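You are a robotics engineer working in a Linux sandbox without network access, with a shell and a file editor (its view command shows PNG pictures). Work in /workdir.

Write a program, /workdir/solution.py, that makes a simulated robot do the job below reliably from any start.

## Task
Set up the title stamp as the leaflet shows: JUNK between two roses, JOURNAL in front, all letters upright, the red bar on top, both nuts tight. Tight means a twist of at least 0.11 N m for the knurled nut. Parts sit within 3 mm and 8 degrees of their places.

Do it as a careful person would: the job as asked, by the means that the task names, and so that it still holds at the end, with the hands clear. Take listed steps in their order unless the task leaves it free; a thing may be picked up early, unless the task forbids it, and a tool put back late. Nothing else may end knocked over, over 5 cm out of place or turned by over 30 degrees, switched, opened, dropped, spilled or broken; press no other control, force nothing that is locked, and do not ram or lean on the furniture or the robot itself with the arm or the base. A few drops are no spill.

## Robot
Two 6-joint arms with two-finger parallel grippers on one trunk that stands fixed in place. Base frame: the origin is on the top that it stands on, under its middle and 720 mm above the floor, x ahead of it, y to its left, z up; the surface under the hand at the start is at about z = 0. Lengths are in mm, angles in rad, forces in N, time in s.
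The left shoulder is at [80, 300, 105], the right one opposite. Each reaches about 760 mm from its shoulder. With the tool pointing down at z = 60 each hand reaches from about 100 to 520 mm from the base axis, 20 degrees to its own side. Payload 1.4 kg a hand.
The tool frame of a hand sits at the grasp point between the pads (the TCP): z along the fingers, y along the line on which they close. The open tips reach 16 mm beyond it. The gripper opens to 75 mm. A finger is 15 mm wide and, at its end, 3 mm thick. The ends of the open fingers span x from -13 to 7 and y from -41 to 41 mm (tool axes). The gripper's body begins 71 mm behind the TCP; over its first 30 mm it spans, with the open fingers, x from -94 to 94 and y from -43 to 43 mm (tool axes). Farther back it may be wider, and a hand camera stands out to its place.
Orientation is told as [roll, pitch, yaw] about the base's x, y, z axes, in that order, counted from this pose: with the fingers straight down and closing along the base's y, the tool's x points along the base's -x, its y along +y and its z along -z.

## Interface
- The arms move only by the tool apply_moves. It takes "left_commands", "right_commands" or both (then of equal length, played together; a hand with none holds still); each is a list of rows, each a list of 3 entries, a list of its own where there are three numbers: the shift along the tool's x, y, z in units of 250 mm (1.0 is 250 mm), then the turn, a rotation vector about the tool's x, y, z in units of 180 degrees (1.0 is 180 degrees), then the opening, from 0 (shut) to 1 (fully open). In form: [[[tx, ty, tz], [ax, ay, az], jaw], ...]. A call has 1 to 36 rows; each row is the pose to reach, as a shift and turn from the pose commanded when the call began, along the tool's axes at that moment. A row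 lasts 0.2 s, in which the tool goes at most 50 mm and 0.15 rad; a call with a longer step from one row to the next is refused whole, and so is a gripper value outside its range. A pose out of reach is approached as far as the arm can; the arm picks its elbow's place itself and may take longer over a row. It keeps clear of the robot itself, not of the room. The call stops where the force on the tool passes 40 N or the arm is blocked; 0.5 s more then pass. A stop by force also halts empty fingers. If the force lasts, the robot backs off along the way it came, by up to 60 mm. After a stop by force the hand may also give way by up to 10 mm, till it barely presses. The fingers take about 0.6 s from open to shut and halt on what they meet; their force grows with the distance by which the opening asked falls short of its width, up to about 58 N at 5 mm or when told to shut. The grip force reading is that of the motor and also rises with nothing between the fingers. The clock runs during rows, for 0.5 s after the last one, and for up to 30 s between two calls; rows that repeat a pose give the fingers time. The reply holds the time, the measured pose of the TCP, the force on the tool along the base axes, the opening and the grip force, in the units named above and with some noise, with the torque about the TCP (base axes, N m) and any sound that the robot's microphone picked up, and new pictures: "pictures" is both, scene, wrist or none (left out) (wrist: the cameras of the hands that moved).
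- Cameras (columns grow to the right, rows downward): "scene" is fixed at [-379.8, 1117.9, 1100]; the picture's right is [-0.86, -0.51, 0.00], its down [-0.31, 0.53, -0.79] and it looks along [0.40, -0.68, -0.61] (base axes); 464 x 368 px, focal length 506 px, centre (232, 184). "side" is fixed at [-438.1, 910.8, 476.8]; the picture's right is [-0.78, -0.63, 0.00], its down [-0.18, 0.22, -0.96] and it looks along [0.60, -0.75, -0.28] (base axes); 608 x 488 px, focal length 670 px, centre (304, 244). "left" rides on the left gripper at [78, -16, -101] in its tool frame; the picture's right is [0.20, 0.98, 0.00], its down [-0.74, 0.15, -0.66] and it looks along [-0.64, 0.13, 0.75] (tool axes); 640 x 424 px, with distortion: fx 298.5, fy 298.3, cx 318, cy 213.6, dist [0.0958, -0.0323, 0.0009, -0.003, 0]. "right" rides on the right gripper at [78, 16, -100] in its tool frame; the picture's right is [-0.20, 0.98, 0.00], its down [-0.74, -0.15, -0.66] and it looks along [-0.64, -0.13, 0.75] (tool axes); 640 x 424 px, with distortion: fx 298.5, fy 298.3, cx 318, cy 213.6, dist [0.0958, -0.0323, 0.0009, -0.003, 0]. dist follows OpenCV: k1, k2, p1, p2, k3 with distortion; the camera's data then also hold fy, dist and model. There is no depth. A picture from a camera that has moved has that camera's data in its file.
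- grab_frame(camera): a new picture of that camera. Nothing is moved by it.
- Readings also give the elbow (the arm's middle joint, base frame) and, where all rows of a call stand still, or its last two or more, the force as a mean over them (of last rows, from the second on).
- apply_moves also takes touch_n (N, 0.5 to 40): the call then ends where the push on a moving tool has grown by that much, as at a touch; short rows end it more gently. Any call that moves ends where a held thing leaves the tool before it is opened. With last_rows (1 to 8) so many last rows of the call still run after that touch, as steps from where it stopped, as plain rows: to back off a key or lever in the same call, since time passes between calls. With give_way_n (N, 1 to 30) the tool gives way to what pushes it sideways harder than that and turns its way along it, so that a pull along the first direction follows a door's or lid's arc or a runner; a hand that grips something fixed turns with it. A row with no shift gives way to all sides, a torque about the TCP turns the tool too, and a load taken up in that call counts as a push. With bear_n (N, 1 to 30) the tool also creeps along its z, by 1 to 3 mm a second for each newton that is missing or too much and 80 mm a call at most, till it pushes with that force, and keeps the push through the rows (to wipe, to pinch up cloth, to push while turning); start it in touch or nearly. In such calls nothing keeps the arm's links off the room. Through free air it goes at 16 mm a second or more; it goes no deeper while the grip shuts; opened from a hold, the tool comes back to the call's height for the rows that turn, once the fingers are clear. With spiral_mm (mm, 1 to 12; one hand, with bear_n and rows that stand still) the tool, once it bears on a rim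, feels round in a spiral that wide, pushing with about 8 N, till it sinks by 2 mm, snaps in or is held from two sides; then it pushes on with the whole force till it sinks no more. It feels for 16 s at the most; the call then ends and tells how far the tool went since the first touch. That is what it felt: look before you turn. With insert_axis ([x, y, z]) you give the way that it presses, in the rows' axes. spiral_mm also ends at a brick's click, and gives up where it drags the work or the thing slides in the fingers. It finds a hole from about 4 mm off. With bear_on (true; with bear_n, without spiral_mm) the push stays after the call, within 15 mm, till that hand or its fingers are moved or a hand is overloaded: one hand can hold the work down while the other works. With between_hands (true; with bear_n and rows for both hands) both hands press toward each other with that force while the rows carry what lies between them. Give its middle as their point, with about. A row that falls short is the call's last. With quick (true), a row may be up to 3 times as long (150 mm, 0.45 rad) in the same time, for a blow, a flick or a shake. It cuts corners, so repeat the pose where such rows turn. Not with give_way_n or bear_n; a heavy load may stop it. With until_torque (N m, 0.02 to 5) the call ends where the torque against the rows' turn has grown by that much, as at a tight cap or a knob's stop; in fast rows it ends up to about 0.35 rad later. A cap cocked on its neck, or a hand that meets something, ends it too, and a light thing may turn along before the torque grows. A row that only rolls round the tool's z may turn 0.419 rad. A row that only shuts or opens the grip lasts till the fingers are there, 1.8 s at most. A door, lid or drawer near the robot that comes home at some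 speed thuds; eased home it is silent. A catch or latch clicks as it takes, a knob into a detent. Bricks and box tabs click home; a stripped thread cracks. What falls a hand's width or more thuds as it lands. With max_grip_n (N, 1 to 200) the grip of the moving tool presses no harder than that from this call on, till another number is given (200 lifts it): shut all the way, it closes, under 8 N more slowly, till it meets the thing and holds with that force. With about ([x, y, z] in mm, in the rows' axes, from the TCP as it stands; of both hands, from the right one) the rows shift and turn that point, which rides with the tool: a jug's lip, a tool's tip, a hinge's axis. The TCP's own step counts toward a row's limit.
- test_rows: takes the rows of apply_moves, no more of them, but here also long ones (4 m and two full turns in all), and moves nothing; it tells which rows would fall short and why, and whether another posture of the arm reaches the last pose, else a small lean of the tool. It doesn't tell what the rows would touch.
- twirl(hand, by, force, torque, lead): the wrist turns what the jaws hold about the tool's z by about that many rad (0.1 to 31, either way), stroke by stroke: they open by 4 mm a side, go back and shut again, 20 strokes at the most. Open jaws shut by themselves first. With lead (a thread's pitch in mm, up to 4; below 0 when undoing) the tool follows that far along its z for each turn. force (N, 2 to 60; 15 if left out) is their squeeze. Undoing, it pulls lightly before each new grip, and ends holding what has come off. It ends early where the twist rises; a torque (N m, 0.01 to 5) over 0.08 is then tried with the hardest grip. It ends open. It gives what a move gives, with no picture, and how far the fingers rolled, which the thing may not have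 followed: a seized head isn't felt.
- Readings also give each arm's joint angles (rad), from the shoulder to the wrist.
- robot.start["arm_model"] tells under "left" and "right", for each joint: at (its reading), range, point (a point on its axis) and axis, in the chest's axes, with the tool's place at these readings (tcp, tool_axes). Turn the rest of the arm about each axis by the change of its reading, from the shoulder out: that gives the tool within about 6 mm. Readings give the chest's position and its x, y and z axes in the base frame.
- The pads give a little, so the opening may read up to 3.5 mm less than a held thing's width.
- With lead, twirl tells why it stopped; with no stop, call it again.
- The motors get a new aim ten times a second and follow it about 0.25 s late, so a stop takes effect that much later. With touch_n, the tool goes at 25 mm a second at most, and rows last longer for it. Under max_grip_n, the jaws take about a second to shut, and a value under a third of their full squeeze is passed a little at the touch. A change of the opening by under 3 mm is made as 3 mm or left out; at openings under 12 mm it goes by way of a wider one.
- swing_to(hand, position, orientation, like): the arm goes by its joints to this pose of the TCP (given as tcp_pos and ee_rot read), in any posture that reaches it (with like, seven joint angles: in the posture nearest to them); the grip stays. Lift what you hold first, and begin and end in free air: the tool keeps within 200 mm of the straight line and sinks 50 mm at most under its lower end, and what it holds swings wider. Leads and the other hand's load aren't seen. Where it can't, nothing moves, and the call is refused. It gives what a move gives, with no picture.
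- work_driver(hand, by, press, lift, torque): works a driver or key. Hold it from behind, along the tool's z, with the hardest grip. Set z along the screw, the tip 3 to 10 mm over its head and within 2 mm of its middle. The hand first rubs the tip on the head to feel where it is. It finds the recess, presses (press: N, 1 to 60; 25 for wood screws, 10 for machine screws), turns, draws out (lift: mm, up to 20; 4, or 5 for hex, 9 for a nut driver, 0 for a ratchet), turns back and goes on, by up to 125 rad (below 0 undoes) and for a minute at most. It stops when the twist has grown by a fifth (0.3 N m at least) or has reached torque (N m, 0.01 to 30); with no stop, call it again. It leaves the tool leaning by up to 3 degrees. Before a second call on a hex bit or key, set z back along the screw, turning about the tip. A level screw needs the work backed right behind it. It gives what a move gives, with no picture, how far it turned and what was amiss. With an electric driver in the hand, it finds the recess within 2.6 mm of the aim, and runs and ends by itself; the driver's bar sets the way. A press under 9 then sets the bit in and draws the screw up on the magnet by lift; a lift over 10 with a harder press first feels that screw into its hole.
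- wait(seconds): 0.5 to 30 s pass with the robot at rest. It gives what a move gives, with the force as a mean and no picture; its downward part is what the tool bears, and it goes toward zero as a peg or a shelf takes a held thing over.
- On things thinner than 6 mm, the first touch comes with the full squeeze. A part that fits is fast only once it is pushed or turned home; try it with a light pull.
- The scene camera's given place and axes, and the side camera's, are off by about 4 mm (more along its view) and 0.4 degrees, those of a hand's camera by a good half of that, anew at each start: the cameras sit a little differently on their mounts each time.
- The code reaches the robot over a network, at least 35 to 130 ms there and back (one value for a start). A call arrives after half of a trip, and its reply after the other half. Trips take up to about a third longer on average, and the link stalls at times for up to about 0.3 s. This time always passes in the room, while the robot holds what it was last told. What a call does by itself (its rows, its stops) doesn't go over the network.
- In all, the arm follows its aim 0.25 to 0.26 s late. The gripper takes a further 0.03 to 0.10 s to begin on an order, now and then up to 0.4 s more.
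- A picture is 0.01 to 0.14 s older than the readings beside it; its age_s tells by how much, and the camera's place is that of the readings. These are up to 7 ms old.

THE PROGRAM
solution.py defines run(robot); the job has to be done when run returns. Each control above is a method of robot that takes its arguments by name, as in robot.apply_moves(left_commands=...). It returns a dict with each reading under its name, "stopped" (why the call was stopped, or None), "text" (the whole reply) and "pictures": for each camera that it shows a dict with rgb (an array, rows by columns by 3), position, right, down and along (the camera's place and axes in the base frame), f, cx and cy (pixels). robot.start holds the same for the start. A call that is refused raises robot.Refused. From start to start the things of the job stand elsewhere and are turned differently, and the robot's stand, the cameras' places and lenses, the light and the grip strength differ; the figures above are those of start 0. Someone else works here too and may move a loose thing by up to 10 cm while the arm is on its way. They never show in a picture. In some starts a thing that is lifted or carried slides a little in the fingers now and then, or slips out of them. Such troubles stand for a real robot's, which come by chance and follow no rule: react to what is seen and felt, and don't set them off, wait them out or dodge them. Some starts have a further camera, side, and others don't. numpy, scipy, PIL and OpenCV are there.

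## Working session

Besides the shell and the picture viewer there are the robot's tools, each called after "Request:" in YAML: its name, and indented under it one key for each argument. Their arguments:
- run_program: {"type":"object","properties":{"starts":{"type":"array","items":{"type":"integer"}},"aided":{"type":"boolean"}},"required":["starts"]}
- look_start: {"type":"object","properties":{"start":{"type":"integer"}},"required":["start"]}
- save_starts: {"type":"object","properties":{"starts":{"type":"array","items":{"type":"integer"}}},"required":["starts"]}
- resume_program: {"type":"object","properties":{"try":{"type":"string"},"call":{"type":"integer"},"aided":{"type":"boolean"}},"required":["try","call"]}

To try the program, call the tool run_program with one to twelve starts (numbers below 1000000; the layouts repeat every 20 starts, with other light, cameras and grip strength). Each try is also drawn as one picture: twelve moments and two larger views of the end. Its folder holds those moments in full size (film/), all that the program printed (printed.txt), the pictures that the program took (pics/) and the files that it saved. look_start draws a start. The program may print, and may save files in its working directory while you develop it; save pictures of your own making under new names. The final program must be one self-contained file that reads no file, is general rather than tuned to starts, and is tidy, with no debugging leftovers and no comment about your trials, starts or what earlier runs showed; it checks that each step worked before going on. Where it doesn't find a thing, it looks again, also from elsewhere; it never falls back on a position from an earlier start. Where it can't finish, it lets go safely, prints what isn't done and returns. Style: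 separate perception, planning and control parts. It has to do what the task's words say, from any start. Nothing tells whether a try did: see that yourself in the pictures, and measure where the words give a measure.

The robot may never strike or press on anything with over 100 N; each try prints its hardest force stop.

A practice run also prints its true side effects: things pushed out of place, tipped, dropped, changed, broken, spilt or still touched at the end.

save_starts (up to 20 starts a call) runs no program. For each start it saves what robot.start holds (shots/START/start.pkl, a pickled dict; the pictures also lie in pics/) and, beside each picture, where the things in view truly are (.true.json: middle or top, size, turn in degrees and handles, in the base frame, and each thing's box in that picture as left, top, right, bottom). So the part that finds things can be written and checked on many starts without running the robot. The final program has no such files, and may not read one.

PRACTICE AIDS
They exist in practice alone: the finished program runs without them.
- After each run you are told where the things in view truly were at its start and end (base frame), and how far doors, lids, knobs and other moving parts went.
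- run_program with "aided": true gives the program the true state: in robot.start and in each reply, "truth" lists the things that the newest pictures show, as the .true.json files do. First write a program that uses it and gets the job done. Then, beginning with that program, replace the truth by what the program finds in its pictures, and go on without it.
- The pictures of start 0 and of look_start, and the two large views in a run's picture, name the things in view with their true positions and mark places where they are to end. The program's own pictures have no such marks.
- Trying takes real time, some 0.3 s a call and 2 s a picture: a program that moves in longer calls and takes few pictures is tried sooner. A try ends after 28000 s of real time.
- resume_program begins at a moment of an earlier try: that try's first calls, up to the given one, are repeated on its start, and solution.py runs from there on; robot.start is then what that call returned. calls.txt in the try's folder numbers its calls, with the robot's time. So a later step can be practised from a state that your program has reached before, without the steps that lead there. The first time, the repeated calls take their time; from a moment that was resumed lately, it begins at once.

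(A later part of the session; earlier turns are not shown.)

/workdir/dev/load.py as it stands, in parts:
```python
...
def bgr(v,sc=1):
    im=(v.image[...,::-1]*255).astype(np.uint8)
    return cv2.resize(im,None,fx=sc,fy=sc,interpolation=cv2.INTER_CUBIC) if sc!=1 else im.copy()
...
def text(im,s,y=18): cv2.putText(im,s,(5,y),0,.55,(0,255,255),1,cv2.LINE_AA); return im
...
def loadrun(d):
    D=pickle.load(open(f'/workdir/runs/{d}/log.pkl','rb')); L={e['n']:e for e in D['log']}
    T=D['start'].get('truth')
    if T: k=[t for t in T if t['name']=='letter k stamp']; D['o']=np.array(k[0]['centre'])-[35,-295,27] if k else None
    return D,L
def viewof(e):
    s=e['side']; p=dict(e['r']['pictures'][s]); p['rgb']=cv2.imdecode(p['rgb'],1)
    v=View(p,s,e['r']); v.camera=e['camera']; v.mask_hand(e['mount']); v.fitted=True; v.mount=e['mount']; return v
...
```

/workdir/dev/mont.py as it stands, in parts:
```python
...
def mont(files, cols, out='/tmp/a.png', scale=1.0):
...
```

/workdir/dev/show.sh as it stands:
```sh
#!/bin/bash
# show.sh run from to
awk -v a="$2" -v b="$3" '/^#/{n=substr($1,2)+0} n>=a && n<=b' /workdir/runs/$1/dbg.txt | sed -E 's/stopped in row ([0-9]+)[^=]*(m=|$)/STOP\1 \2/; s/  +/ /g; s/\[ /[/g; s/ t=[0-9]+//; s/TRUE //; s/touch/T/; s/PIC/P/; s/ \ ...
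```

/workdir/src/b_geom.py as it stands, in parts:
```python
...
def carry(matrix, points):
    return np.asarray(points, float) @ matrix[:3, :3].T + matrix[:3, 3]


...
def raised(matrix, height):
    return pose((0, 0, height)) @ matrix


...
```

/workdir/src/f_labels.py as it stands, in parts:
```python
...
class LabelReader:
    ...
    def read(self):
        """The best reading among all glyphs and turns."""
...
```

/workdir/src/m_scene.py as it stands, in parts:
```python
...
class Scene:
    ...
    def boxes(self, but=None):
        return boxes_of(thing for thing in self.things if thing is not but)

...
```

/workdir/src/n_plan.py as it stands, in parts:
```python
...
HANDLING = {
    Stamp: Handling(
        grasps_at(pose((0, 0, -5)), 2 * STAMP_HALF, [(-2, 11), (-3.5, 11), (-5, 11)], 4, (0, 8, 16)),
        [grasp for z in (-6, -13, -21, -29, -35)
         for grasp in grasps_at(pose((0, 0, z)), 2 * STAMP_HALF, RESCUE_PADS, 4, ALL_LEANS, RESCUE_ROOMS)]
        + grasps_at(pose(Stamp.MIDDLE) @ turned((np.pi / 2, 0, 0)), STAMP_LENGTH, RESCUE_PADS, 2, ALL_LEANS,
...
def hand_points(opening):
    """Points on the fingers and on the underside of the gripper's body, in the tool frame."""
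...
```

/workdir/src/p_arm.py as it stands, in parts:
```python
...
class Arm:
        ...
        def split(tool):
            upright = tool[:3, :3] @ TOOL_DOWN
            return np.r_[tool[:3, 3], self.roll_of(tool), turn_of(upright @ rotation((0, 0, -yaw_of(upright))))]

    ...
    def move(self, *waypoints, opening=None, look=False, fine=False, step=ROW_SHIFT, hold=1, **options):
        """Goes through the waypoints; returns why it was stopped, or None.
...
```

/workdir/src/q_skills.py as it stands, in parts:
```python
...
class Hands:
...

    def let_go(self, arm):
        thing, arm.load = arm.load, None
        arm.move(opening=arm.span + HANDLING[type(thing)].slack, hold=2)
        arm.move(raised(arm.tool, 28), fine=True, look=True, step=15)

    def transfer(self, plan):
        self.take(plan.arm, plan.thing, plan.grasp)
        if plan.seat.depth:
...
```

```bash
cd /workdir && cat src/p_arm.py src/e_hand.py src/g_things.py; cat dev/load.py
```

```text
# ======================================================================================
# Control: one arm
# ======================================================================================

class Arm:
    """Moves one hand to true poses in the kit frame, and keeps track of it by its camera."""
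    ROW_SHIFT, ROW_TURN, ROW_ROLL, ROWS = 42.0, 0.13, 0.41, 22
    MOST_LAG = np.array([5, 5, 5, 0.025, 0.025, 0.025])

    def __init__(self, robot, side, scene):
        self.robot, self.side, self.scene = robot, side, scene
        self.kinematics = Kinematics(robot.start, side)
        self.tracker, self.locked = Tracker(self.kinematics, np.eye(4)), False
        self.reply, self.opening = robot.start, FULL_OPENING
        self.command = self.reading()
        self.view = View(robot.start["pictures"][side], side, robot.start)
        self.nominal = self.mount = inverse(self.command) @ self.view.read
        self.tool, self.tested = self.command, {}
        self.load, self.grip, self.span = None, None, 0.0       # what it holds, that pose in the tool frame, its width

    def reading(self):
        axes = Rotation.from_euler("xyz", self.reply[self.side + "_ee_rot"]).as_matrix() @ TOOL_DOWN
        return pose(self.reply[self.side + "_tcp_pos"], axes)

    def width(self):
        return self.reply[self.side + "_width"]

    def base(self):
        """Where the arm stands, in the kit frame."""
        return carry(inverse(self.tracker.kit), self.kinematics.points[0])

    def bearing(self, point):
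        return np.arctan2(*(np.asarray(point)[:2] - self.base()[:2])[::-1])

    def roll_of(self, tool):
        """How far the wrist is turned from its middle."""
        return wrapped(yaw_of(tool[:3, :3] @ TOOL_DOWN) - self.bearing(tool[:3, 3]))

    def reaches(self, tool):
        return self.tracker.readings_for(tool @ self.mount, self.nominal)[1] > 0.04

    def clears_body(self, tool):
        """Whether the hand keeps clear of the robot's own body there, with some room to spare."""
        points = carry(tool, hand_points(FULL_OPENING))[:, :2]
        posts = self.base()[:2], inverse(self.tracker.kit)[:2, 3]
        gap, post = min(((np.linalg.norm(points - post, axis=1).min(), post) for post in posts), key=lambda p: p[0])
        key = tuple(np.round(tool[:3] * (10, 10, 10, 0.25)).flat)
        if gap < 110 and key not in self.tested:
            inward = np.r_[post - tool[:2, 3], 0] / plan_distance(post, tool[:3, 3])
            clear = tool_pose(*(self.base()[:2] + (280, 0)), 130)
            way = self.between(self.tool, clear, np.inf) + self.between(clear, pose(10 * inward) @ tool, np.inf)
            rows = [self._row(self.command, self._command_for(stage)) for stage in way[::-6][::-1]]
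            verdict = self.robot.test_rows(**{self.side + "_commands": rows})["text"]
            self.tested[key] = f"{len(rows)} (row" not in verdict
        return self.tested.get(key, True)

    def holds(self, width):
        return -4 < self.width() - width < 3

    def _command_for(self, tool):
        angles, _ = self.tracker.readings_for(tool @ self.mount, self.nominal)
        if angles is None:
            return self.command @ inverse(self.tool) @ tool
        return self.kinematics.forward(angles)

    def between(self, start, goal, step):
        """Poses along the straight way; the hand turns the way round that its wrist allows."""
        def split(tool):
            upright = tool[:3, :3] @ TOOL_DOWN
            return np.r_[tool[:3, 3], self.roll_of(tool), turn_of(upright @ rotation((0, 0, -yaw_of(upright))))]

        def joined(stage):
            return nudged(tool_pose(*stage[:3], self.bearing(stage) + stage[3]), np.r_[0, 0, 0, stage[4:]])

        first, change = split(start), split(goal) - split(start)
        turn = max(np.linalg.norm(change[3:]), np.linalg.norm(twist_to(start, goal)[3:]))
        count = int(max(np.linalg.norm(change[:3]) / step, turn / self.ROW_TURN)) + 1
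        return [joined(first + change * i / count) for i in range(1, count + 1)]

    def move(self, *waypoints, opening=None, look=False, fine=False, step=ROW_SHIFT, hold=1, **options):
        """Goes through the waypoints; returns why it was stopped, or None.

        A fine move counts from where the hand was last seen, which cancels the joints' lag. Any other
        ends in free air, where the reading shows how far the reckoning of the command has strayed.
        """
        if opening is not None:
            self.opening = opening
        lag = np.clip(twist_to(self._command_for(self.tool), self.command), -self.MOST_LAG, self.MOST_LAG) * fine
        commands, start = [], self.tool
        for goal in waypoints:
            *way, last = self.between(start, goal, step)
            way = way if fine else [eased(self, tool) for tool in way]
            commands += [nudged(self._command_for(tool), lag) for tool in way + [last] * (1 + hold)]
            start = goal
        commands = commands or [self.command] * hold
        while commands:
            rows = self._rows(commands)
            stopped = self._play(rows, look and not commands, options)
            if stopped:
                if look and commands:
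                    self.look()
                return stopped
        if waypoints and not fine:
            self.command = nudged(self.command, 0.4 * twist_to(self.command, self.reading()))
        return None

    def roll(self, angle, step=ROW_ROLL, look=False, **options):
        """Turns the hand about its own axis, clockwise from above; returns why it was stopped, or None."""
        angles = np.linspace(0, angle, int(abs(angle) / step) + 2)[1:]
        rows = [[[0, 0, 0], [0, 0, float(part / np.pi)], float(self.opening / FULL_OPENING)] for part in angles]
        self.command = self.command @ turned((0, 0, angle))
        return self._play(rows, look, options)

    def _row(self, origin, command):
        relative = inverse(origin) @ command
        return [(relative[:3, 3] / 250).tolist(), (turn_of(relative) / np.pi).tolist(),
                float(self.opening / FULL_OPENING)]

    def _rows(self, commands):
        """Takes the first commands off the list, as the rows of one call."""
        origin, rows = self.command, []
        while commands and len(rows) < self.ROWS:
            twist = twist_to(self.command, commands[0])
            excess = max(np.linalg.norm(twist[:3]) / 48, np.linalg.norm(twist[3:]) / 0.145)
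            self.command = commands.pop(0) if excess <= 1 else nudged(self.command, twist / excess)
            rows.append(self._row(origin, self.command))
            if np.linalg.norm(rows[-1][1]) > 0.9:
                break
        return rows

    def _play(self, rows, look, options):
        """Has the robot play the rows and takes in its reply; returns why it stopped short, or None."""
        self.reply = self.robot.apply_moves(**{self.side + "_commands": rows}, pictures="wrist" if look else "none",
                                            **options)
        stopped = "the place is out of reach" if "out of reach" in self.reply["text"] else self.reply["stopped"]
        if stopped or "bear_n" in options:
            self.command = self.reading()
        if look:
            self._take_in(self.reply)
        else:
            angles = np.array(self.reply[self.side + "_joint angles"])[self.kinematics.joints]
            self.tool = self.tracker.camera(self.reading() @ self.nominal, angles) @ inverse(self.mount)
        return stopped

    def look(self):
        self.move(look=True)

    def _take_in(self, reply):
        self.view = View(reply["pictures"][self.side], self.side, reply)
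        self.view.mask_hand(self.mount)
        if self.locked:
            if self.load:
                angles = self.view.angles[self.kinematics.joints]
                self.load.pose = self.tracker.camera(self.view.read, angles) @ inverse(self.mount) @ self.grip
            locate(self.view, self.tracker, self.scene.holder, self.scene.boxes())
        self.tool = self.view.camera @ inverse(self.mount)
        if self.load:
            self.load.pose = self.tool @ self.grip

    def calibrate(self):
        """Finds the camera's true place on the hand from the last picture of the open fingers."""
        offset = measure_mount(self.view, self.nominal)
        self.view.mask_hand(self.mount)
        if offset is not None:
            self.mount = self.nominal @ nudged(np.eye(4), offset)
            self.tool = self.view.camera @ inverse(self.mount)
        return offset is not None

    def lock(self):
        """Finds the kit in the last picture."""
        tracker = lock_on(self.view, self.kinematics)
        if tracker:
            self.tracker, self.locked = tracker, True
        else:
            self.view.camera = self.view.read
        self.tool = self.view.camera @ inverse(self.mount)
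        return self.locked


def finger_edges(opening):
    """The outlines of the two open fingers in the tool frame."""
    rows = []
    for sign in (1, -1):
        def point(x, y, z):
            return x, sign * (opening / 2 + y), z
        rows += edge_line(point(6.3, 3.4, 13), point(6.3, 7.5, -10), (0, sign, 0), CREASE, 4, 0)
        rows += edge_line(point(6.5, 10.2, -18), point(6.5, 22.8, -48), (0, sign, 0), CREASE, 5, 0)
        rows += edge_line(point(-13.5, 0, 6), point(-57.3, 2.9, -42), (0, -sign, 0), CREASE, 6, 0)
        rows += edge_line(point(7.0, 0.7, 14.7), point(7.0, 1.9, 14.7), (0, 0, 1), CREASE, 0.4, 0)
    return np.array(rows)


def measure_mount(view, nominal):
    """How the camera is off its nominal place on the hand, from the open fingers; None if unclear."""
    view.free[:] = 1
    sight = view, finger_edges(view.opening), np.eye(4)
    fit = EdgeFit([sight], lambda x: inverse(nominal @ nudged(np.eye(4), x)), spread((2, 2, 3.5), 0.25))
    return fit.values if fit.support > 0.75 else None


# ======================================================================================
# Perception: following the loose things
# ======================================================================================

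class Thing:
    """A loose thing. Its frame is centred on its top, with z out of it.

    MIDDLE: the middle of the part that is gripped. UPRIGHT: the tilt up to which it stands as it should.
    """
    MIDDLE, UPRIGHT = (0, 0, 0), np.radians(8)

    def __init__(self, place):
        self.pose = place

    def moved_to(self, place):
        twin = copy.copy(self)
        twin.pose = place
        return twin

    def middle(self):
        return carry(self.pose, self.MIDDLE)

    def is_upright(self):
        return tilt_of(self.pose) < self.UPRIGHT

    def is_made_up_for_by(self, found):
        """Whether finding that thing ends the search for this one."""
        return type(found) is type(self)

    def inherit(self, former):
        """Takes over what no picture shows from the entry that it had before it went missing."""

    def squared(self, grip):
        """Its pose in the tool frame once the pads have pressed it straight between them."""
        return self._centred(grip, aligning(grip[:3, 2], grip[:3, 2] * (1, 0, 1)))

    def _centred(self, grip, turn):
        grip = nudged(grip, np.r_[0, 0, 0, turn])
        grip[1, 3] -= carry(grip, self.MIDDLE)[1]
        return grip

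    def _adopt(self, fit, count, support=0.6):
        good = fit.count >= count and fit.support >= support
        if good:
            self.pose = fit.pose
        return good

    def locate(self, view, obstacles):
        """Corrects the pose from a picture; False if the thing isn't about where it was."""
        fit = fit_thing([view], self, pose(self.middle()), spread((0.8, 0.8, 0.2), (0.2, 0.2, 1.5)),
                        lambda _, points: view.sees(points, obstacles))
        return self._adopt(fit, 12, 0.45)


class Stamp(Thing):
    """Its x points to the letter's top. The glyph is None while the label hasn't been read."""
    MIDDLE = (0, 0, -STAMP_LENGTH / 2)

    def __init__(self, place, glyph=None):
        super().__init__(place)
        self.glyph = glyph

    def __str__(self):
        return {None: "stamp", "*": "rose stamp"}.get(self.glyph, f"stamp {self.glyph}")

    def boxes(self):
        return [Box(self.pose @ pose(self.MIDDLE), (STAMP_HALF, STAMP_HALF, STAMP_LENGTH / 2))]

    @staticmethod
    def edges(eye):
        """The edges that show from a point of its own frame."""
        joint = RUBBER_THICK - STAMP_LENGTH
        wood = Box.standing(0, 0, (STAMP_HALF,) * 2, 0, joint)
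        rubber = Box.standing(0, 0, (RUBBER_HALF,) * 2, joint, -STAMP_LENGTH)
        upper, lower = block_edges(wood, eye, CREASE, 3.0), block_edges(rubber, eye, RED, 3.0)
        upper[upper[:, 2] < joint + 0.1, 9] = LIGHT
        lower = lower[(lower[:, 2] < 0.1 - STAMP_LENGTH) & ~wood.hides(eye, lower[:, :3])]
        return np.concatenate([upper[~rubber.hides(eye, upper[:, :3])], lower])

    def is_made_up_for_by(self, found):
        """Fallen stamps can't be told apart, so any will do but a spare one."""
        return isinstance(found, Stamp) and (found.glyph in (None, self.glyph, *BACK_ROW, *FRONT_ROW) or not self.glyph)

    def squared(self, grip):
        across = np.abs(grip[1, :3]).argmax()
        return self._centred(grip, aligning(grip[:3, across], (0, grip[1, across], 0)))

    def locate(self, view, obstacles):
        if self.glyph is None:
            return super().locate(view, obstacles)
        reader = LabelReader(view, self.pose, 5)
        label = reader.follow(self.glyph)
        if label.score > max(0.55, reader.read().score - 0.1):
            self.pose = label.pose
            return True
        prior = spread((1, 1, 0.01), (0.01, 0.01, 1))
        return reader.is_washed_out() and self._adopt(fit_lying([view], self, prior, obstacles), 18)

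    def follow(self, view, tool, obstacles):
        """Corrects the pose if the picture shows that the stamp has slid along itself in the fingers."""
        if self.glyph is None:
            return
        label = LabelReader(view, self.pose, 7).follow(self.glyph)
        eye = view.camera[:3, 3]
        (slide, _), gap = nearest_approach(self.pose[:3, 3], self.pose[:3, 2], eye, label.pose[:3, 3] - eye)
        if label.score > 0.6 and gap < 1.5 and abs(slide) > 1.2:
            self.pose = self.pose @ pose((0, 0, slide))


class Bar(Thing):
    """Its frame is centred on the plate's top, with y along it."""
    MIDDLE, UPRIGHT = (0, 0, np.mean(KNOB_Z)), np.radians(30)

    def __str__(self):
        return "pressure bar"

    def boxes(self):
        return [Box(self.pose @ pose((0, 0, -BAR_THICK / 2)), (*BAR_HALF, BAR_THICK / 2)),
                Box(self.pose @ pose((0, 0, KNOB_Z[1] / 2)), (KNOB_R, KNOB_R, KNOB_Z[1] / 2))]

    @staticmethod
    def edges(eye):
        plate, post = Bar(np.eye(4)).boxes()
        face = 0 if eye[2] > 0 else -BAR_THICK
        holes = [row for y in (STUD_Y, -STUD_Y) for row in edge_circle(0, y, face, BAR_HOLE_R, CREASE, 10)]
        flat = np.concatenate([block_edges(plate, eye, RED, 7.0), holes])
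        knob = cylinder_edges(KNOB_R, *KNOB_Z, eye, 1.4)
        return np.concatenate([flat[~post.hides(eye, flat[:, :3])], knob[~plate.hides(eye, knob[:, :3])]])

    def locate(self, view, obstacles):
        return self._adopt(fit_lying([view], self, spread(2.5, (1.5, 4, 1.2)), obstacles), 45)

    def follow(self, view, tool, obstacles):
        """Corrects the pose for how the bar has slid or swung in the fingers."""
        prior = spread((0.7, 0.1, 2), (0.3, 4, 3))
        self._adopt(fit_held(view, tool, self, prior, obstacles), 35)


class Nut(Thing):
    """Both its faces look alike, but its thread takes only with the right one on top."""
    MIDDLE = (0, 0, -NUT_HEIGHT / 2)

    def __str__(self):
        return "knurled nut"

    def boxes(self):
        turns = (self.pose @ level_pose(*self.MIDDLE, yaw) for yaw in np.arange(4) * np.pi / 4)
        return [Box(middle, (0.95 * NUT_R, 0.4 * NUT_R, NUT_HEIGHT / 2)) for middle in turns]

    def turned_over(self):
        """The pose that looks the same, with the other face on top."""
        return self.pose @ pose((0, 0, -NUT_HEIGHT)) @ turned((0, np.pi, 0))

    def inherit(self, former):
        if np.linalg.norm(self.middle() - former.middle()) < 15 and self.pose[:3, 2] @ former.pose[:3, 2] < -0.7:
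            self.pose = self.turned_over()

    @staticmethod
    def edges(eye):
        faces = [z for z, sign in ((0, 1), (-NUT_HEIGHT, -1)) if (eye[2] - z) * sign > 0]
        holes = [edge_circle(0, 0, z, NUT_HOLE_R, DARK, 14) for z in faces]
        return np.concatenate([cylinder_edges(NUT_R, -NUT_HEIGHT, 0, eye, 0.8, 32)] + holes)

    def locate(self, view, obstacles):
        if not self.is_upright():
            return super().locate(view, obstacles)
        return self._adopt(fit_lying([view], self, spread((2, 2, 0.01), 0.01), obstacles), 20, 0.55)

    def locate_on_stud(self, view, doubt):
        """Like locate, for a nut on its stud whose height is known to within `doubt`."""
        return self._adopt(fit_lying([view], self, spread((0.6, 0.6, doubt), 0.1), []), 20, 0.45)

    def follow(self, view, tool, obstacles):
        """Corrects the pose if the picture shows that the nut has slid or swung in the fingers."""
        fit = fit_held(view, tool, self, spread((0.2, 0.2, 3), (0.5, 7, 0.5)), obstacles)
        if abs(fit.values[2]) > 1.8 or abs(fit.values[4]) > np.radians(8):
            self._adopt(fit, 22, 0.45)


class Holder(Thing):
    """Its frame lies on the table. It has a little play between its cleats."""

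    def __init__(self):
        super().__init__(np.eye(4))

    @staticmethod
    def edges(eye):
        outline = slab_edges(edge_rectangle(0, 0, HOLDER_Z, HOLDER_HALF, GREEN, 6), HOLDER_Z - MAT_Z, eye)
        pockets = [edge_rectangle(x, y, HOLDER_Z, (POCKET_HALF,) * 2, DARK, 6, 2) for _, x, y in POCKETS]
        return np.concatenate([outline] + pockets)

    def locate(self, view, obstacles):
        fit = fit_lying([view], self, spread((0.4, 0.4, 0.001), (0.001, 0.001, 0.2)), FIXED_BOXES + obstacles)
        ends = np.array([(0, STUD_Y, 0), (0, -STUD_Y, 0)])
        return np.abs(carry(fit.pose, ends) - ends).max() < HOLDER_PLAY and self._adopt(fit, 25, 0.5)


class Stud(Thing):
    """The threaded end of one of the holder's studs. Its frame lies on the table."""

    @staticmethod
    def edges(eye):
        return cylinder_edges(THREAD_R, BAR_SEATED_Z, STUD_Z, eye, 0.6, 14)

    def locate(self, view, obstacles):
        in_sight = view.sees([carry(self.pose, (0, 0, STUD_Z + 3))], obstacles).all()
        return in_sight and self._adopt(fit_lying([view], self, spread((0.8, 0.8, 0.001), 0.001), obstacles), 16)


def boxes_of(things):
    return [box for thing in things for box in thing.boxes()]


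def fit_thing(views, thing, pivot, prior, visible):
    """Fits a thing's pose to the pictures, moving it about the pose `pivot` and along its axes.

    visible(view, points) tells which points of the kit frame can be seen. The fit's `pose` is the result.
    """
    sights, arm = [], inverse(pivot) @ thing.pose
    for view in views:
        edges = thing.edges(carry(inverse(thing.pose), view.camera[:3, 3]))
        sights.append((view, edges[visible(view, carry(thing.pose, edges[:, :3]))], inverse(view.camera) @ pivot))
    fit = EdgeFit(sights, lambda x: nudged(np.eye(4), x) @ arm, prior)
    fit.pose = pivot @ fit.place(fit.values)
    return fit


def fit_lying(views, thing, prior, obstacles):
    """Fits the pose of a thing that isn't held; the prior is in its own axes."""
    return fit_thing(views, thing, thing.pose @ pose(thing.MIDDLE), prior,
                     lambda view, points: view.sees(points, obstacles))


def fit_held(view, tool, thing, prior, obstacles):
    """Fits the pose of the thing between the fingers; the prior is in the tool's axes."""
    heights, far, thick = np.transpose(FINGER[::-1])

    def visible(_, points):
        eye = view.camera[:3, 3]
        rays = points[:, None] + np.linspace(0.005, 0.6, 60)[:, None] * (eye - points)[:, None]
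        x, y, z = np.moveaxis(carry(inverse(tool), rays), -1, 0)
        y = np.abs(y) - view.opening / 2 - 0.5
        in_finger = ((z < heights[-1]) & (x < FINGER_NEAR) & (x > np.interp(z, heights, far))
                     & (y > 0) & (y < np.interp(z, heights, thick)))
        seen = ~in_finger.any(1)
        for box in obstacles:
            seen &= ~Box(box.middle, box.half + 0.7).hides(eye, points)
        return seen

    unmasked = copy.copy(view)
    unmasked.free = np.ones_like(view.free)
    return fit_thing([unmasked], thing, tool @ pose((0, 0, 10)), prior, visible)


import glob, pickle, sys, time
sys.path.insert(0,'/workdir/dev')
from mont import mont
for f in sorted(glob.glob('/workdir/src/[a-y]_*.py')): exec(compile(open(f).read(),f,'exec'))
np.set_printoptions(suppress=True, linewidth=170, precision=2)
def nominal(side):
    g=SIDES[side]
    return pose((78.33,-16.35*g,-100.95 if g>0 else -99.95),Rotation.from_matrix(np.array([[.203*g,.9792,0],[-.7388,.153*g,-.6563],[-.6427,.1333*g,.7545]]).T).as_matrix())
def bgr(v,sc=1):
    im=(v.image[...,::-1]*255).astype(np.uint8)
    return cv2.resize(im,None,fx=sc,fy=sc,interpolation=cv2.INTER_CUBIC) if sc!=1 else im.copy()
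def dots(im,uv,col=(0,0,255),sc=1,r=1):
    for u in uv:
        if np.abs(u).max()<2000: cv2.circle(im,tuple(np.round(((u+.5)*sc-.5)*16).astype(int)),int(16*r),col,-1,cv2.LINE_AA,4)
    return im
def drawfit(fit,sc=1,im=None,k=0):
    v,ed,link=fit.sights[k]; i0=sum(len(x[1]) for x in fit.sights[:k])
    if im is None: im=bgr(v,sc)
    uv=v.pixels(carry(link@fit.place(fit.values),ed[:,:3]))
    if fit.count: m=fit.met[i0:i0+len(ed)]; dots(im,uv[m],(0,255,0),sc); dots(im,uv[~m],(0,0,255),sc)
    return im
def crop(im,u,h,sc=1):
    u=((np.clip(u,0,(640,424))+.5)*sc).astype(int); h=int(h*sc); return cv2.copyMakeBorder(im,h,h,h,h,0)[u[1]:u[1]+2*h,u[0]:u[0]+2*h].copy()
def text(im,s,y=18): cv2.putText(im,s,(5,y),0,.55,(0,255,255),1,cv2.LINE_AA); return im
S5=(0,2,3,5,6,8,9,12,13,14,16,18)
def log5(s):
    L=pickle.load(open(f'/workdir/runs/005_start{s}/log.pkl','rb'))
    T=L[0]['r']['truth']; o=np.array([T[0]['centre'][0]-35,T[0]['centre'][1]-295,0]); V=[]
    for e in L[1:]:
        for k,p in e['r']['pictures'].items():
            v=View(p,k,e['r']); v.tag=e['tag']; v.truth=e['r']['truth']; v.mask_hand(nominal(k)); V.append(v)
    return L[0]['r'],o,V
def posed5(s):
    P=pickle.load(open('/tmp/poses5.pkl','rb')); st,o,V=log5(s)
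    for side in SIDES:
        W=[v for v in V if v.side==side]; W=W[1:]+W[:1]
        for v,e in zip(W,P[s,side]): v.camera=e[3]
    return st,o,V
def tname(t): return '*' if 'rose' in t['name'] else t['name'].split()[1].upper()
def loadrun(d):
    D=pickle.load(open(f'/workdir/runs/{d}/log.pkl','rb')); L={e['n']:e for e in D['log']}
    T=D['start'].get('truth')
    if T: k=[t for t in T if t['name']=='letter k stamp']; D['o']=np.array(k[0]['centre'])-[35,-295,27] if k else None
    return D,L
def viewof(e):
    s=e['side']; p=dict(e['r']['pictures'][s]); p['rgb']=cv2.imdecode(p['rgb'],1)
    v=View(p,s,e['r']); v.camera=e['camera']; v.mask_hand(e['mount']); v.fitted=True; v.mount=e['mount']; return v
def scatter(x,y,title,xr=None,yr=None,W=560,H=300,col=None):
    x=np.array(x);y=np.array(y); xr=xr or (x.min()-1e-6,x.max()+1e-6); yr=yr or (y.min()-1e-6,y.max()+1e-6)
    im=np.full((H,W,3),255,np.uint8); px=lambda a:int((a-xr[0])/(xr[1]-xr[0])*(W-20)+10); py=lambda b:int(H-10-(b-yr[0])/(yr[1]-yr[0])*(H-20))
    cv2.line(im,(px(0),0),(px(0),H),(190,190,190)); cv2.line(im,(0,py(0)),(W,py(0)),(190,190,190)); cv2.rectangle(im,(0,0),(W-1,H-1),(0,0,0))
    for i,(a,b) in enumerate(zip(x,y)): cv2.circle(im,(px(a),py(b)),2,(200,0,0) if col is None else col[i],-1)
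    cv2.putText(im,f'{title} x[{xr[0]:.2f},{xr[1]:.2f}] y[{yr[0]:.2f},{yr[1]:.2f}]',(5,15),0,.45,(0,0,200),1,cv2.LINE_AA); return im
def things_of(e):
    out=[]
    for t in e['things']:
        c=globals()[t['cls']]; o=c.__new__(c); o.__dict__.update(t); out.append(o)
    return out
def truth_near(e,o,thing):
    key={'rose stamp':'rose'}.get(str(thing),'letter '+thing.glyph.lower() if getattr(thing,'glyph',None) else str(thing))
    c=thing.boxes()[0].middle[:3,3] if not isinstance(thing,Bar) else carry(thing.pose,(0,0,12))
    T=sorted((t for t in e['r'].get('truth') or [] if key in t['name']),key=lambda t:np.linalg.norm(t['centre']-o-c))
    return (T[0],T[0]['centre']-o-c) if T else (None,None)
```

```bash
cd /workdir && cat > /tmp/v1.py <<'EOF'
import sys
exec(open('/workdir/dev/load.py').read())
D,L=loadrun(sys.argv[1]); ims=[]
for n in map(int,sys.argv[2].split(',')):
    e=L[n]
    if not e['r'].get('pictures'): continue
    v=viewof(e); ims.append(text(bgr(v),f'#{n} w={v.opening:.1f}'))
mont(ims,3) if len(sys.argv)<4 else mont(ims,int(sys.argv[3]))
EOF
cat dev/mont.py; OMP_NUM_THREADS=1 python3 /tmp/v1.py 022_start43 193,195,198,201,202,204; grep -n "^#19[0-9]\|^#20[0-3]\|DROP\|drop" runs/022_start43/dbg.txt | head -20 | cut -c1-200; cat exp/rec.py
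```

```text
import sys, cv2, numpy as np
def mont(files, cols, out='/tmp/a.png', scale=1.0):
    ims=[]
    for f in files:
        im=cv2.imread(f) if isinstance(f,str) else f
        if scale!=1: im=cv2.resize(im,None,fx=scale,fy=scale,interpolation=cv2.INTER_CUBIC if scale>1 else cv2.INTER_AREA)
        if isinstance(f,str): cv2.putText(im,f.split('/')[-1][:-4],(5,18),0,0.5,(0,255,255),1)
        ims.append(im)
    h=max(i.shape[0] for i in ims); w=max(i.shape[1] for i in ims)
    ims=[cv2.copyMakeBorder(i,0,h-i.shape[0],0,w-i.shape[1],0) for i in ims]
    while len(ims)%cols: ims.append(np.zeros_like(ims[0]))
    cv2.imwrite(out,np.vstack([np.hstack(ims[i:i+cols]) for i in range(0,len(ims),cols)]))
if __name__=='__main__':
    mont(sys.argv[3:],int(sys.argv[1]),scale=float(sys.argv[2]))
75:NOTE DROP stamp K at [ 23.4 -81.4 103.2]
183:NOTE DROP stamp R at [  21.5 -113.4  120.7]
198:#190 t=382 r PIC [   0.6 -163.2   53.7] y=96 [ -0.4 -35.1] F=[-0.9, -0.1, 0.5] w=19.0   
199:#191 t=383 r touch PIC [   3.1 -161.9   41.3] y=96 [ -0.6 -35.5] F=[0.4, -0.1, 0.9] w=19.0   
200:#192 t=384 r touch PIC [   3.9 -160.9   27.7] y=96 [ -0.8 -35.5] F=[-0.4, -0.4, 1.2] w=19.0   
201:#193 t=386 r touch PIC [   3.6 -158.9   27.1] y=97 [  0.3 -35.9] F=[-2.6, -0.2, -0.2] w=19.0   
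202:#194 t=387 r PIC [   3.3 -157.7   27.1] y=97 [  0.3 -36.2] F=[2.0, -0.8, -0.3] w=13.2   
203:#195 t=388 r PIC [   3.2 -158.8   75.7] y=97 [  0.3 -36.1] F=[1.2, -0.6, -1.1] w=13.2    m=[  -0.9 -127.2   61.3] TRUE d=[ 0.2 -3.9  0.5] tilt 90 vs 90
204:#196 t=394 r  [ 104.1 -273.    89.2] y=-72 [16.7 39.5] F=[-2.6, 2.6, 0.6] w=13.2   
205:#197 t=395 r PIC [ 115.5 -284.4   53.1] y=-90 [ 1.  44.9] F=[-2.2, 1.5, 0.4] w=13.2    m=[ 116.  -275.3   19.4] TRUE d=[0.3 0.2 3.8] tilt 9 vs 9
206:#198 t=396 r PIC [ 114.9 -282.3   51.4] y=-90 [-0.4 44.5] F=[-1.0, -0.5, -1.0] w=13.2    m=[ 114.7 -273.4   17.7] TRUE d=[0.2 0.1 3.6] tilt 9 vs 9
207:#199 t=398 r touch  [ 115.1 -280.9   37.7] y=-90 [-0.4 44.6] F=[-0.4, -2.1, 2.9] w=13.2   
208:#200 t=399 r  [ 115.2 -280.6   36.4] y=-90 [-0.4 44.7] F=[-0.1, 0.9, -0.4] w=20.2   
209:#201 t=400 r PIC [ 116.3 -282.7   58.4] y=-90 [-0.  44.6] F=[1.7, -1.5, -1.0] w=20.2   
210:#202 t=403 r PIC [ 112.1 -266.2  128.9] y=-68 [0.1 0.5] F=[2.9, -1.5, 1.4] w=13.0   
211:#203 t=406 r PIC [ 110.5 -269.1  129. ] y=-6 [ 0. -0.] F=[-3.2, -0.9, -1.2] w=13.0   
exec(open('/workdir/src/z_run.py').read())
# the whole job, with drops made on purpose to test the recovery
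import zlib
DROPS = dict(stamps=2, bar=0.6, nut=0.8)
_Job = Job
class Job(_Job):
    def __init__(self, robot):
        super().__init__(robot)
        rng = np.random.default_rng(zlib.crc32(robot.start['pictures']['left']['rgb'].tobytes()))
        hands = self.hands; count = collections.Counter()
        due = {(Stamp, int(i)) for i in rng.choice(14, DROPS['stamps'], replace=False)}
        if rng.random() < DROPS['bar']: due.add((Bar, 0))
        if rng.random() < DROPS['nut']: due.add((Nut, int(rng.integers(2))))
        travel, transfer = hands.travel, hands.transfer; state = {}
        def my_transfer(plan):
            kind = type(plan.thing); state['drop'] = False
            if plan.thing.is_upright():
                state['drop'] = (kind, count[kind]) in due; count[kind] += 1
            transfer(plan)
        def my_travel(arm, goal, opening=None):
            if arm.load and state.get('drop'):
                state['drop'] = False
                way, start = [], arm.tool
                for g in plan_route(arm, goal, self.scene.obstacles(but=arm.load)):
                    way += arm.between(start, g, 8); start = g
                k = int(rng.integers(len(way))); dbg(f'NOTE DROP {arm.load} at {way[k][:3, 3]}')
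                arm.move(eased(arm, way[k])); arm.move(opening=arm.span + 3.5); arm.move(opening=0, hold=2, look=True); hands.check_hold(arm)
            travel(arm, goal, opening)
        hands.travel, hands.transfer = my_travel, my_transfer
```

View /tmp/a.png

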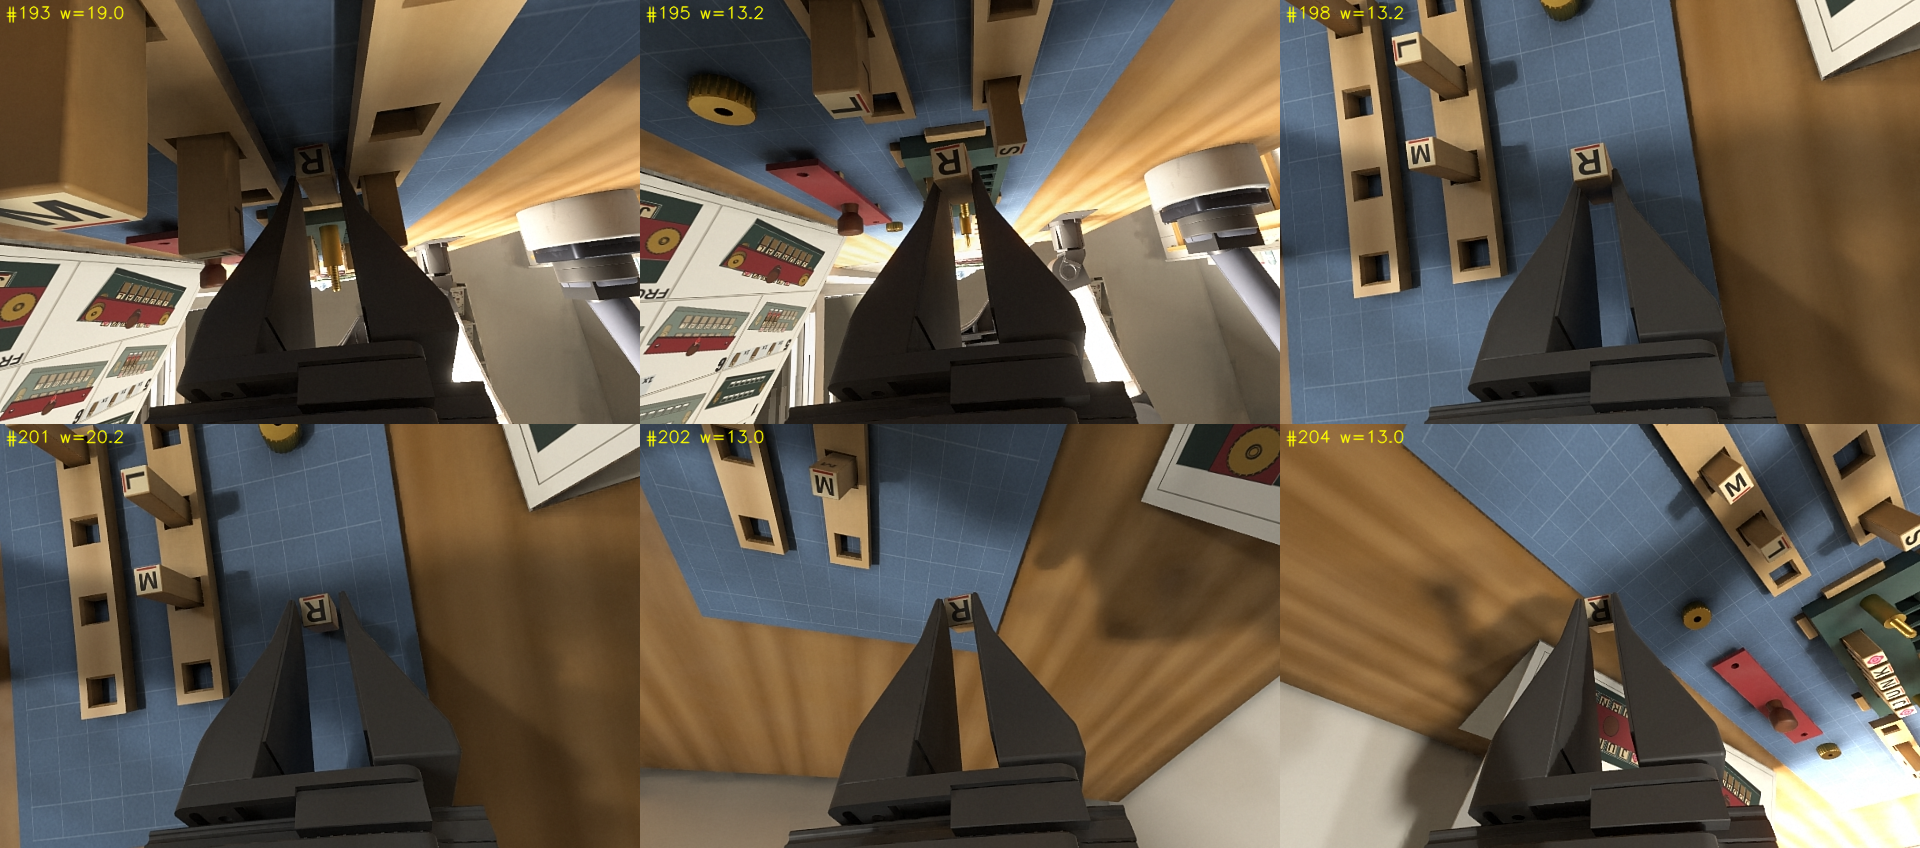

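```bash
cd /workdir && python3 - <<'EOF'
import re
p='src/q_skills.py'; s=open(p).read()
s=s.replace('''    def let_go(self, arm):
        thing, arm.load = arm.load, None
        arm.move(opening=arm.span + HANDLING[type(thing)].slack, hold=2)
        arm.move(raised(arm.tool, 28), fine=True, look=True, step=15)
''','''    def let_go(self, arm):
        """Opens the hand and raises it till the fingers are well above the thing."""
        thing, arm.load = arm.load, None
        arm.move(opening=arm.span + HANDLING[type(thing)].slack, hold=2)
        overlap = max(box.top for box in thing.boxes()) - carry(arm.tool, hand_points(0))[:, 2].min()
        arm.move(raised(arm.tool, max(28, overlap + 16)), fine=True, look=True, step=15)
''')
open(p,'w').write(s)
EOF
awk '/^#/{n=$1} /^(SETBACK|NOTE|Traceback)/{print n,$0}' runs/022_start51/dbg.txt | cut -c1-160; dev/show.sh 022_start51 535 665 200 | cut -c1-170 | awk 'NR<45 || NR>115'
```

```text
#104 NOTE DROP rose stamp at [  -3.  -120.   121.7]
#107 SETBACK the rose stamp slipped out
#112 NOTE found stamp at [ -31.  -111.9   12.7] tilt 88 missing 1>0 TRUE d=[ 0.  -0.1  0.3] tilt 90 vs 88
#130 NOTE found rose stamp at [ 114.2 -268.6   27. ] tilt 0 missing 1>0 TRUE d=[-0.2 -0.4  0. ] tilt 0 vs 0
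#156 NOTE DROP stamp O at [-21.2  48.  103.2]
#159 SETBACK the stamp O slipped out
#164 NOTE found stamp at [-28.3  19.3  28.8] tilt 90 missing 1>0 TRUE d=[ 0.3 -0.3  0.2] tilt 90 vs 90
#180 NOTE found stamp O at [ 113.7 -271.8   27. ] tilt 0 missing 1>0 TRUE d=[ 0.3 -0.2  0. ] tilt 0 vs 0
#658 SETBACK the nut doesn't get tight
#535 r [4.2 -87.1 77.9] y=130 [0.4 1.2] F=[0.3,1.2,2.2] w=21.9 
#536 r until [-0.7 -79.1 77.8] y=-46 [-3. 1.9] F=[-3.5,0.3,0.4] w=21.9 
#537 r [7.3 -80. 76.5] y=-46 [-1.7 0.5] F=[-0.8,-0.6,0.3] w=34.0 
#538 r P [2.6 -75.9 76.1] y=128 [-0.7 -1.6] F=[0.8,2.5,1.3] w=33.8 
#539 r T P [10.5 -84.5 79.3] y=131 [-0.6 1.6] F=[1.3,0.3,0.5] w=33.8 
#540 r T P [10.4 -84.4 79.1] y=131 [-0.6 1.5] F=[-0.1,-0.4,0.9] w=33.8 
#541 r T P [9.7 -83.6 77.1] y=131 [-0.8 1.1] F=[0.6,1.5,0.8] w=33.8 
#542 r T P [9.6 -83.4 77.9] y=131 [-0.7 1.] F=[-1.5,-2.0,-1.0] w=34.0 
#543 r [2.9 -85.9 77.3] y=130 [0.4 1.1] F=[-0.9,-0.3,2.1] w=21.9 
#544 r until [-0.6 -78.2 77.7] y=-46 [-2.8 2.2] F=[-3.0,1.9,2.7] w=21.9 
#545 r [6.8 -79.6 76.7] y=-46 [-1.5 0.5] F=[-3.6,-1.2,0.2] w=34.0 
#546 r P [3.2 -76.5 75.3] y=128 [-0.6 -1.8] F=[0.5,2.2,-0.6] w=33.8 
#547 r T P [10. -83.8 79.2] y=130 [-0.4 1.4] F=[-0.1,-1.7,-1.4] w=33.8 
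#548 r T P [10.1 -84.1 78.8] y=131 [-0.7 1.2] F=[0.6,0.8,0.5] w=33.8 
#549 r T P [10. -84. 78.] y=131 [-0.8 1.2] F=[-1.3,-0.3,0.7] w=33.8 
#550 r T P [10.1 -84. 77.9] y=130 [-0.7 1.2] F=[-2.0,-1.5,0.4] w=33.8 
#551 r [4.2 -86.9 77.2] y=130 [0.6 1.4] F=[0.1,-0.7,-0.7] w=21.9 
#552 r until [-0.3 -78.4 77.8] y=-46 [-2.8 2.3] F=[-1.9,1.9,0.2] w=21.9 
#553 r [7.4 -80. 77.] y=-46 [-1.6 0.4] F=[-4.6,-1.7,-0.6] w=34.0 
#554 r P [3.5 -76.5 75.2] y=128 [-0.5 -1.7] F=[0.0,2.5,1.1] w=34.0 
#555 r T P [9.8 -83.7 79.2] y=131 [-1. 1.4] F=[0.7,1.4,0.1] w=33.8 
#556 r T P [10.4 -84.2 79.2] y=131 [-0.7 1.4] F=[-1.7,-1.4,-0.8] w=33.8 
#557 r T P [10.4 -84.3 77.6] y=131 [-0.9 1.3] F=[1.0,0.8,0.7] w=33.8 
#558 r T P [10.4 -84.2 77.6] y=130 [-0.8 1.3] F=[-0.8,-2.0,-0.8] w=34.0 
#559 r [4.2 -87. 76.7] y=130 [0.4 1.3] F=[-2.3,-3.1,0.2] w=21.9 
#560 r until [-0.4 -78.2 76.8] y=-46 [-2.7 2.4] F=[-4.5,1.9,0.3] w=21.9 
#561 r [7.8 -80.1 76.1] y=-47 [-1.9 0.3] F=[-3.4,-0.5,0.3] w=34.0 
#562 r P [4.4 -77.6 75.1] y=128 [-0.4 -1.2] F=[-0.6,2.8,0.8] w=33.8 
#563 r T P [9.2 -83.3 78.3] y=130 [-0.6 1.] F=[0.5,1.8,0.2] w=33.8 
#564 r T P [9.3 -83.4 77.8] y=131 [-0.7 1.] F=[0.7,1.4,1.3] w=33.8 
#565 r T P [9.3 -83.4 78.] y=131 [-0.7 1.] F=[-1.0,-0.6,-1.3] w=33.8 
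#566 r T P [9.4 -83.4 78.] y=130 [-0.7 1.] F=[0.5,0.3,1.0] w=33.8 
#567 r [3.2 -86.2 77.1] y=130 [0.5 1.2] F=[-0.4,-0.2,0.7] w=21.9 
#568 r until [-0.9 -77.8 77.5] y=-46 [-2.8 2.2] F=[-1.1,3.8,0.0] w=21.9 
#569 r [6.8 -79.4 75.7] y=-46 [-1.6 -0.] F=[-1.5,-0.3,0.7] w=34.0 
#570 r P [5.6 -78.6 75.6] y=128 [-0.3 -0.9] F=[0.3,2.0,0.5] w=33.8 
#571 r T P [9.8 -83.4 78.7] y=130 [-0.6 1.1] F=[-1.0,-0.4,-1.7] w=33.8 
#572 r T P [9.8 -83.5 78.2] y=130 [-0.6 1.1] F=[-0.9,-1.2,-1.0] w=33.8 
#573 r T P [9.7 -83.4 77.8] y=130 [-0.7 1.] F=[1.0,0.8,0.5] w=33.8 
#574 r T P [9.6 -83.4 77.3] y=130 [-0.9 0.9] F=[0.6,2.6,0.7] w=33.8 
#575 r [3.8 -85.9 76.1] y=130 [0.5 1.1] F=[-3.4,-2.8,0.3] w=21.9 
#576 r until [-0.6 -77.7 76.9] y=-46 [-2.8 2.3] F=[-1.9,2.8,1.5] w=21.9 
#577 r [7.3 -79.9 75.4] y=-46 [-1.7 0.4] F=[-0.3,0.7,1.5] w=34.0 
#578 r P [5.2 -78.6 75.1] y=128 [-0.5 -0.8] F=[-0.1,2.5,0.9] w=33.8 
#650 r P [1.3 -59.6 74.9] y=128 [-2.4 -5.9] F=[-5.9,8.1,4.3] w=33.8 
#651 r T P [11.9 -88. 77.] y=130 [-1.2 3.] F=[1.4,2.1,0.3] w=33.8 
#652 r T P [11.9 -85.9 76.7] y=131 [-0.8 2.1] F=[-1.1,-2.7,0.3] w=33.8 
#653 r T P [11. -84.7 76.1] y=130 [-0.7 1.4] F=[0.0,0.5,0.9] w=33.8 
#654 r T P [10.3 -84. 75.6] y=130 [-0.7 1.1] F=[-2.4,-1.9,-0.4] w=33.8 
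#655 r [3.5 -86.5 74.9] y=130 [0.6 1.] F=[-1.2,-3.0,1.0] w=21.9 
#656 r until [-0.6 -79.2 74.9] y=-46 [-3. 1.9] F=[-5.4,-1.2,-0.4] w=21.9 
#657 r [5.9 -78.4 73.8] y=-46 [-2. 0.7] F=[-1.2,1.0,0.8] w=34.0 
#658 r P [3.1 -75.9 73.2] y=129 [-0.3 -1.8] F=[-2.9,-1.5,-0.6] w=34.0 
SETBACK the nut doesn't get tight
#659 r [6. -76.3 74.3] y=129 [-1.3 -0.3] F=[0.0,0.8,-0.9] w=42.1 
#660 r P [20.8 -75.5 97.6] y=128 [-3.7 1.4] F=[-0.3,-0.4,-0.9] w=41.9 
#661 r P [13.7 -82. 93.6] y=129 [-1.8 1.4] F=[2.4,2.4,0.2] w=35.9 
#662 r T P [2.7 -83.6 75.5] y=131 [0.2 0.3] F=[0.8,1.5,0.3] w=32.9 
#663 r T P [2.8 -81.9 75.9] y=131 [0. 0.] F=[-1.0,-0.9,-0.5] w=32.9 
#664 r T P [2.6 -81. 75.6] y=131 [-0.1 -0.3] F=[0.5,-1.5,0.2] w=32.9 
#665 r T P [2.9 -81.8 75.7] y=130 [-0. -0.3] F=[-0.3,0.4,-0.8] w=32.9 
```

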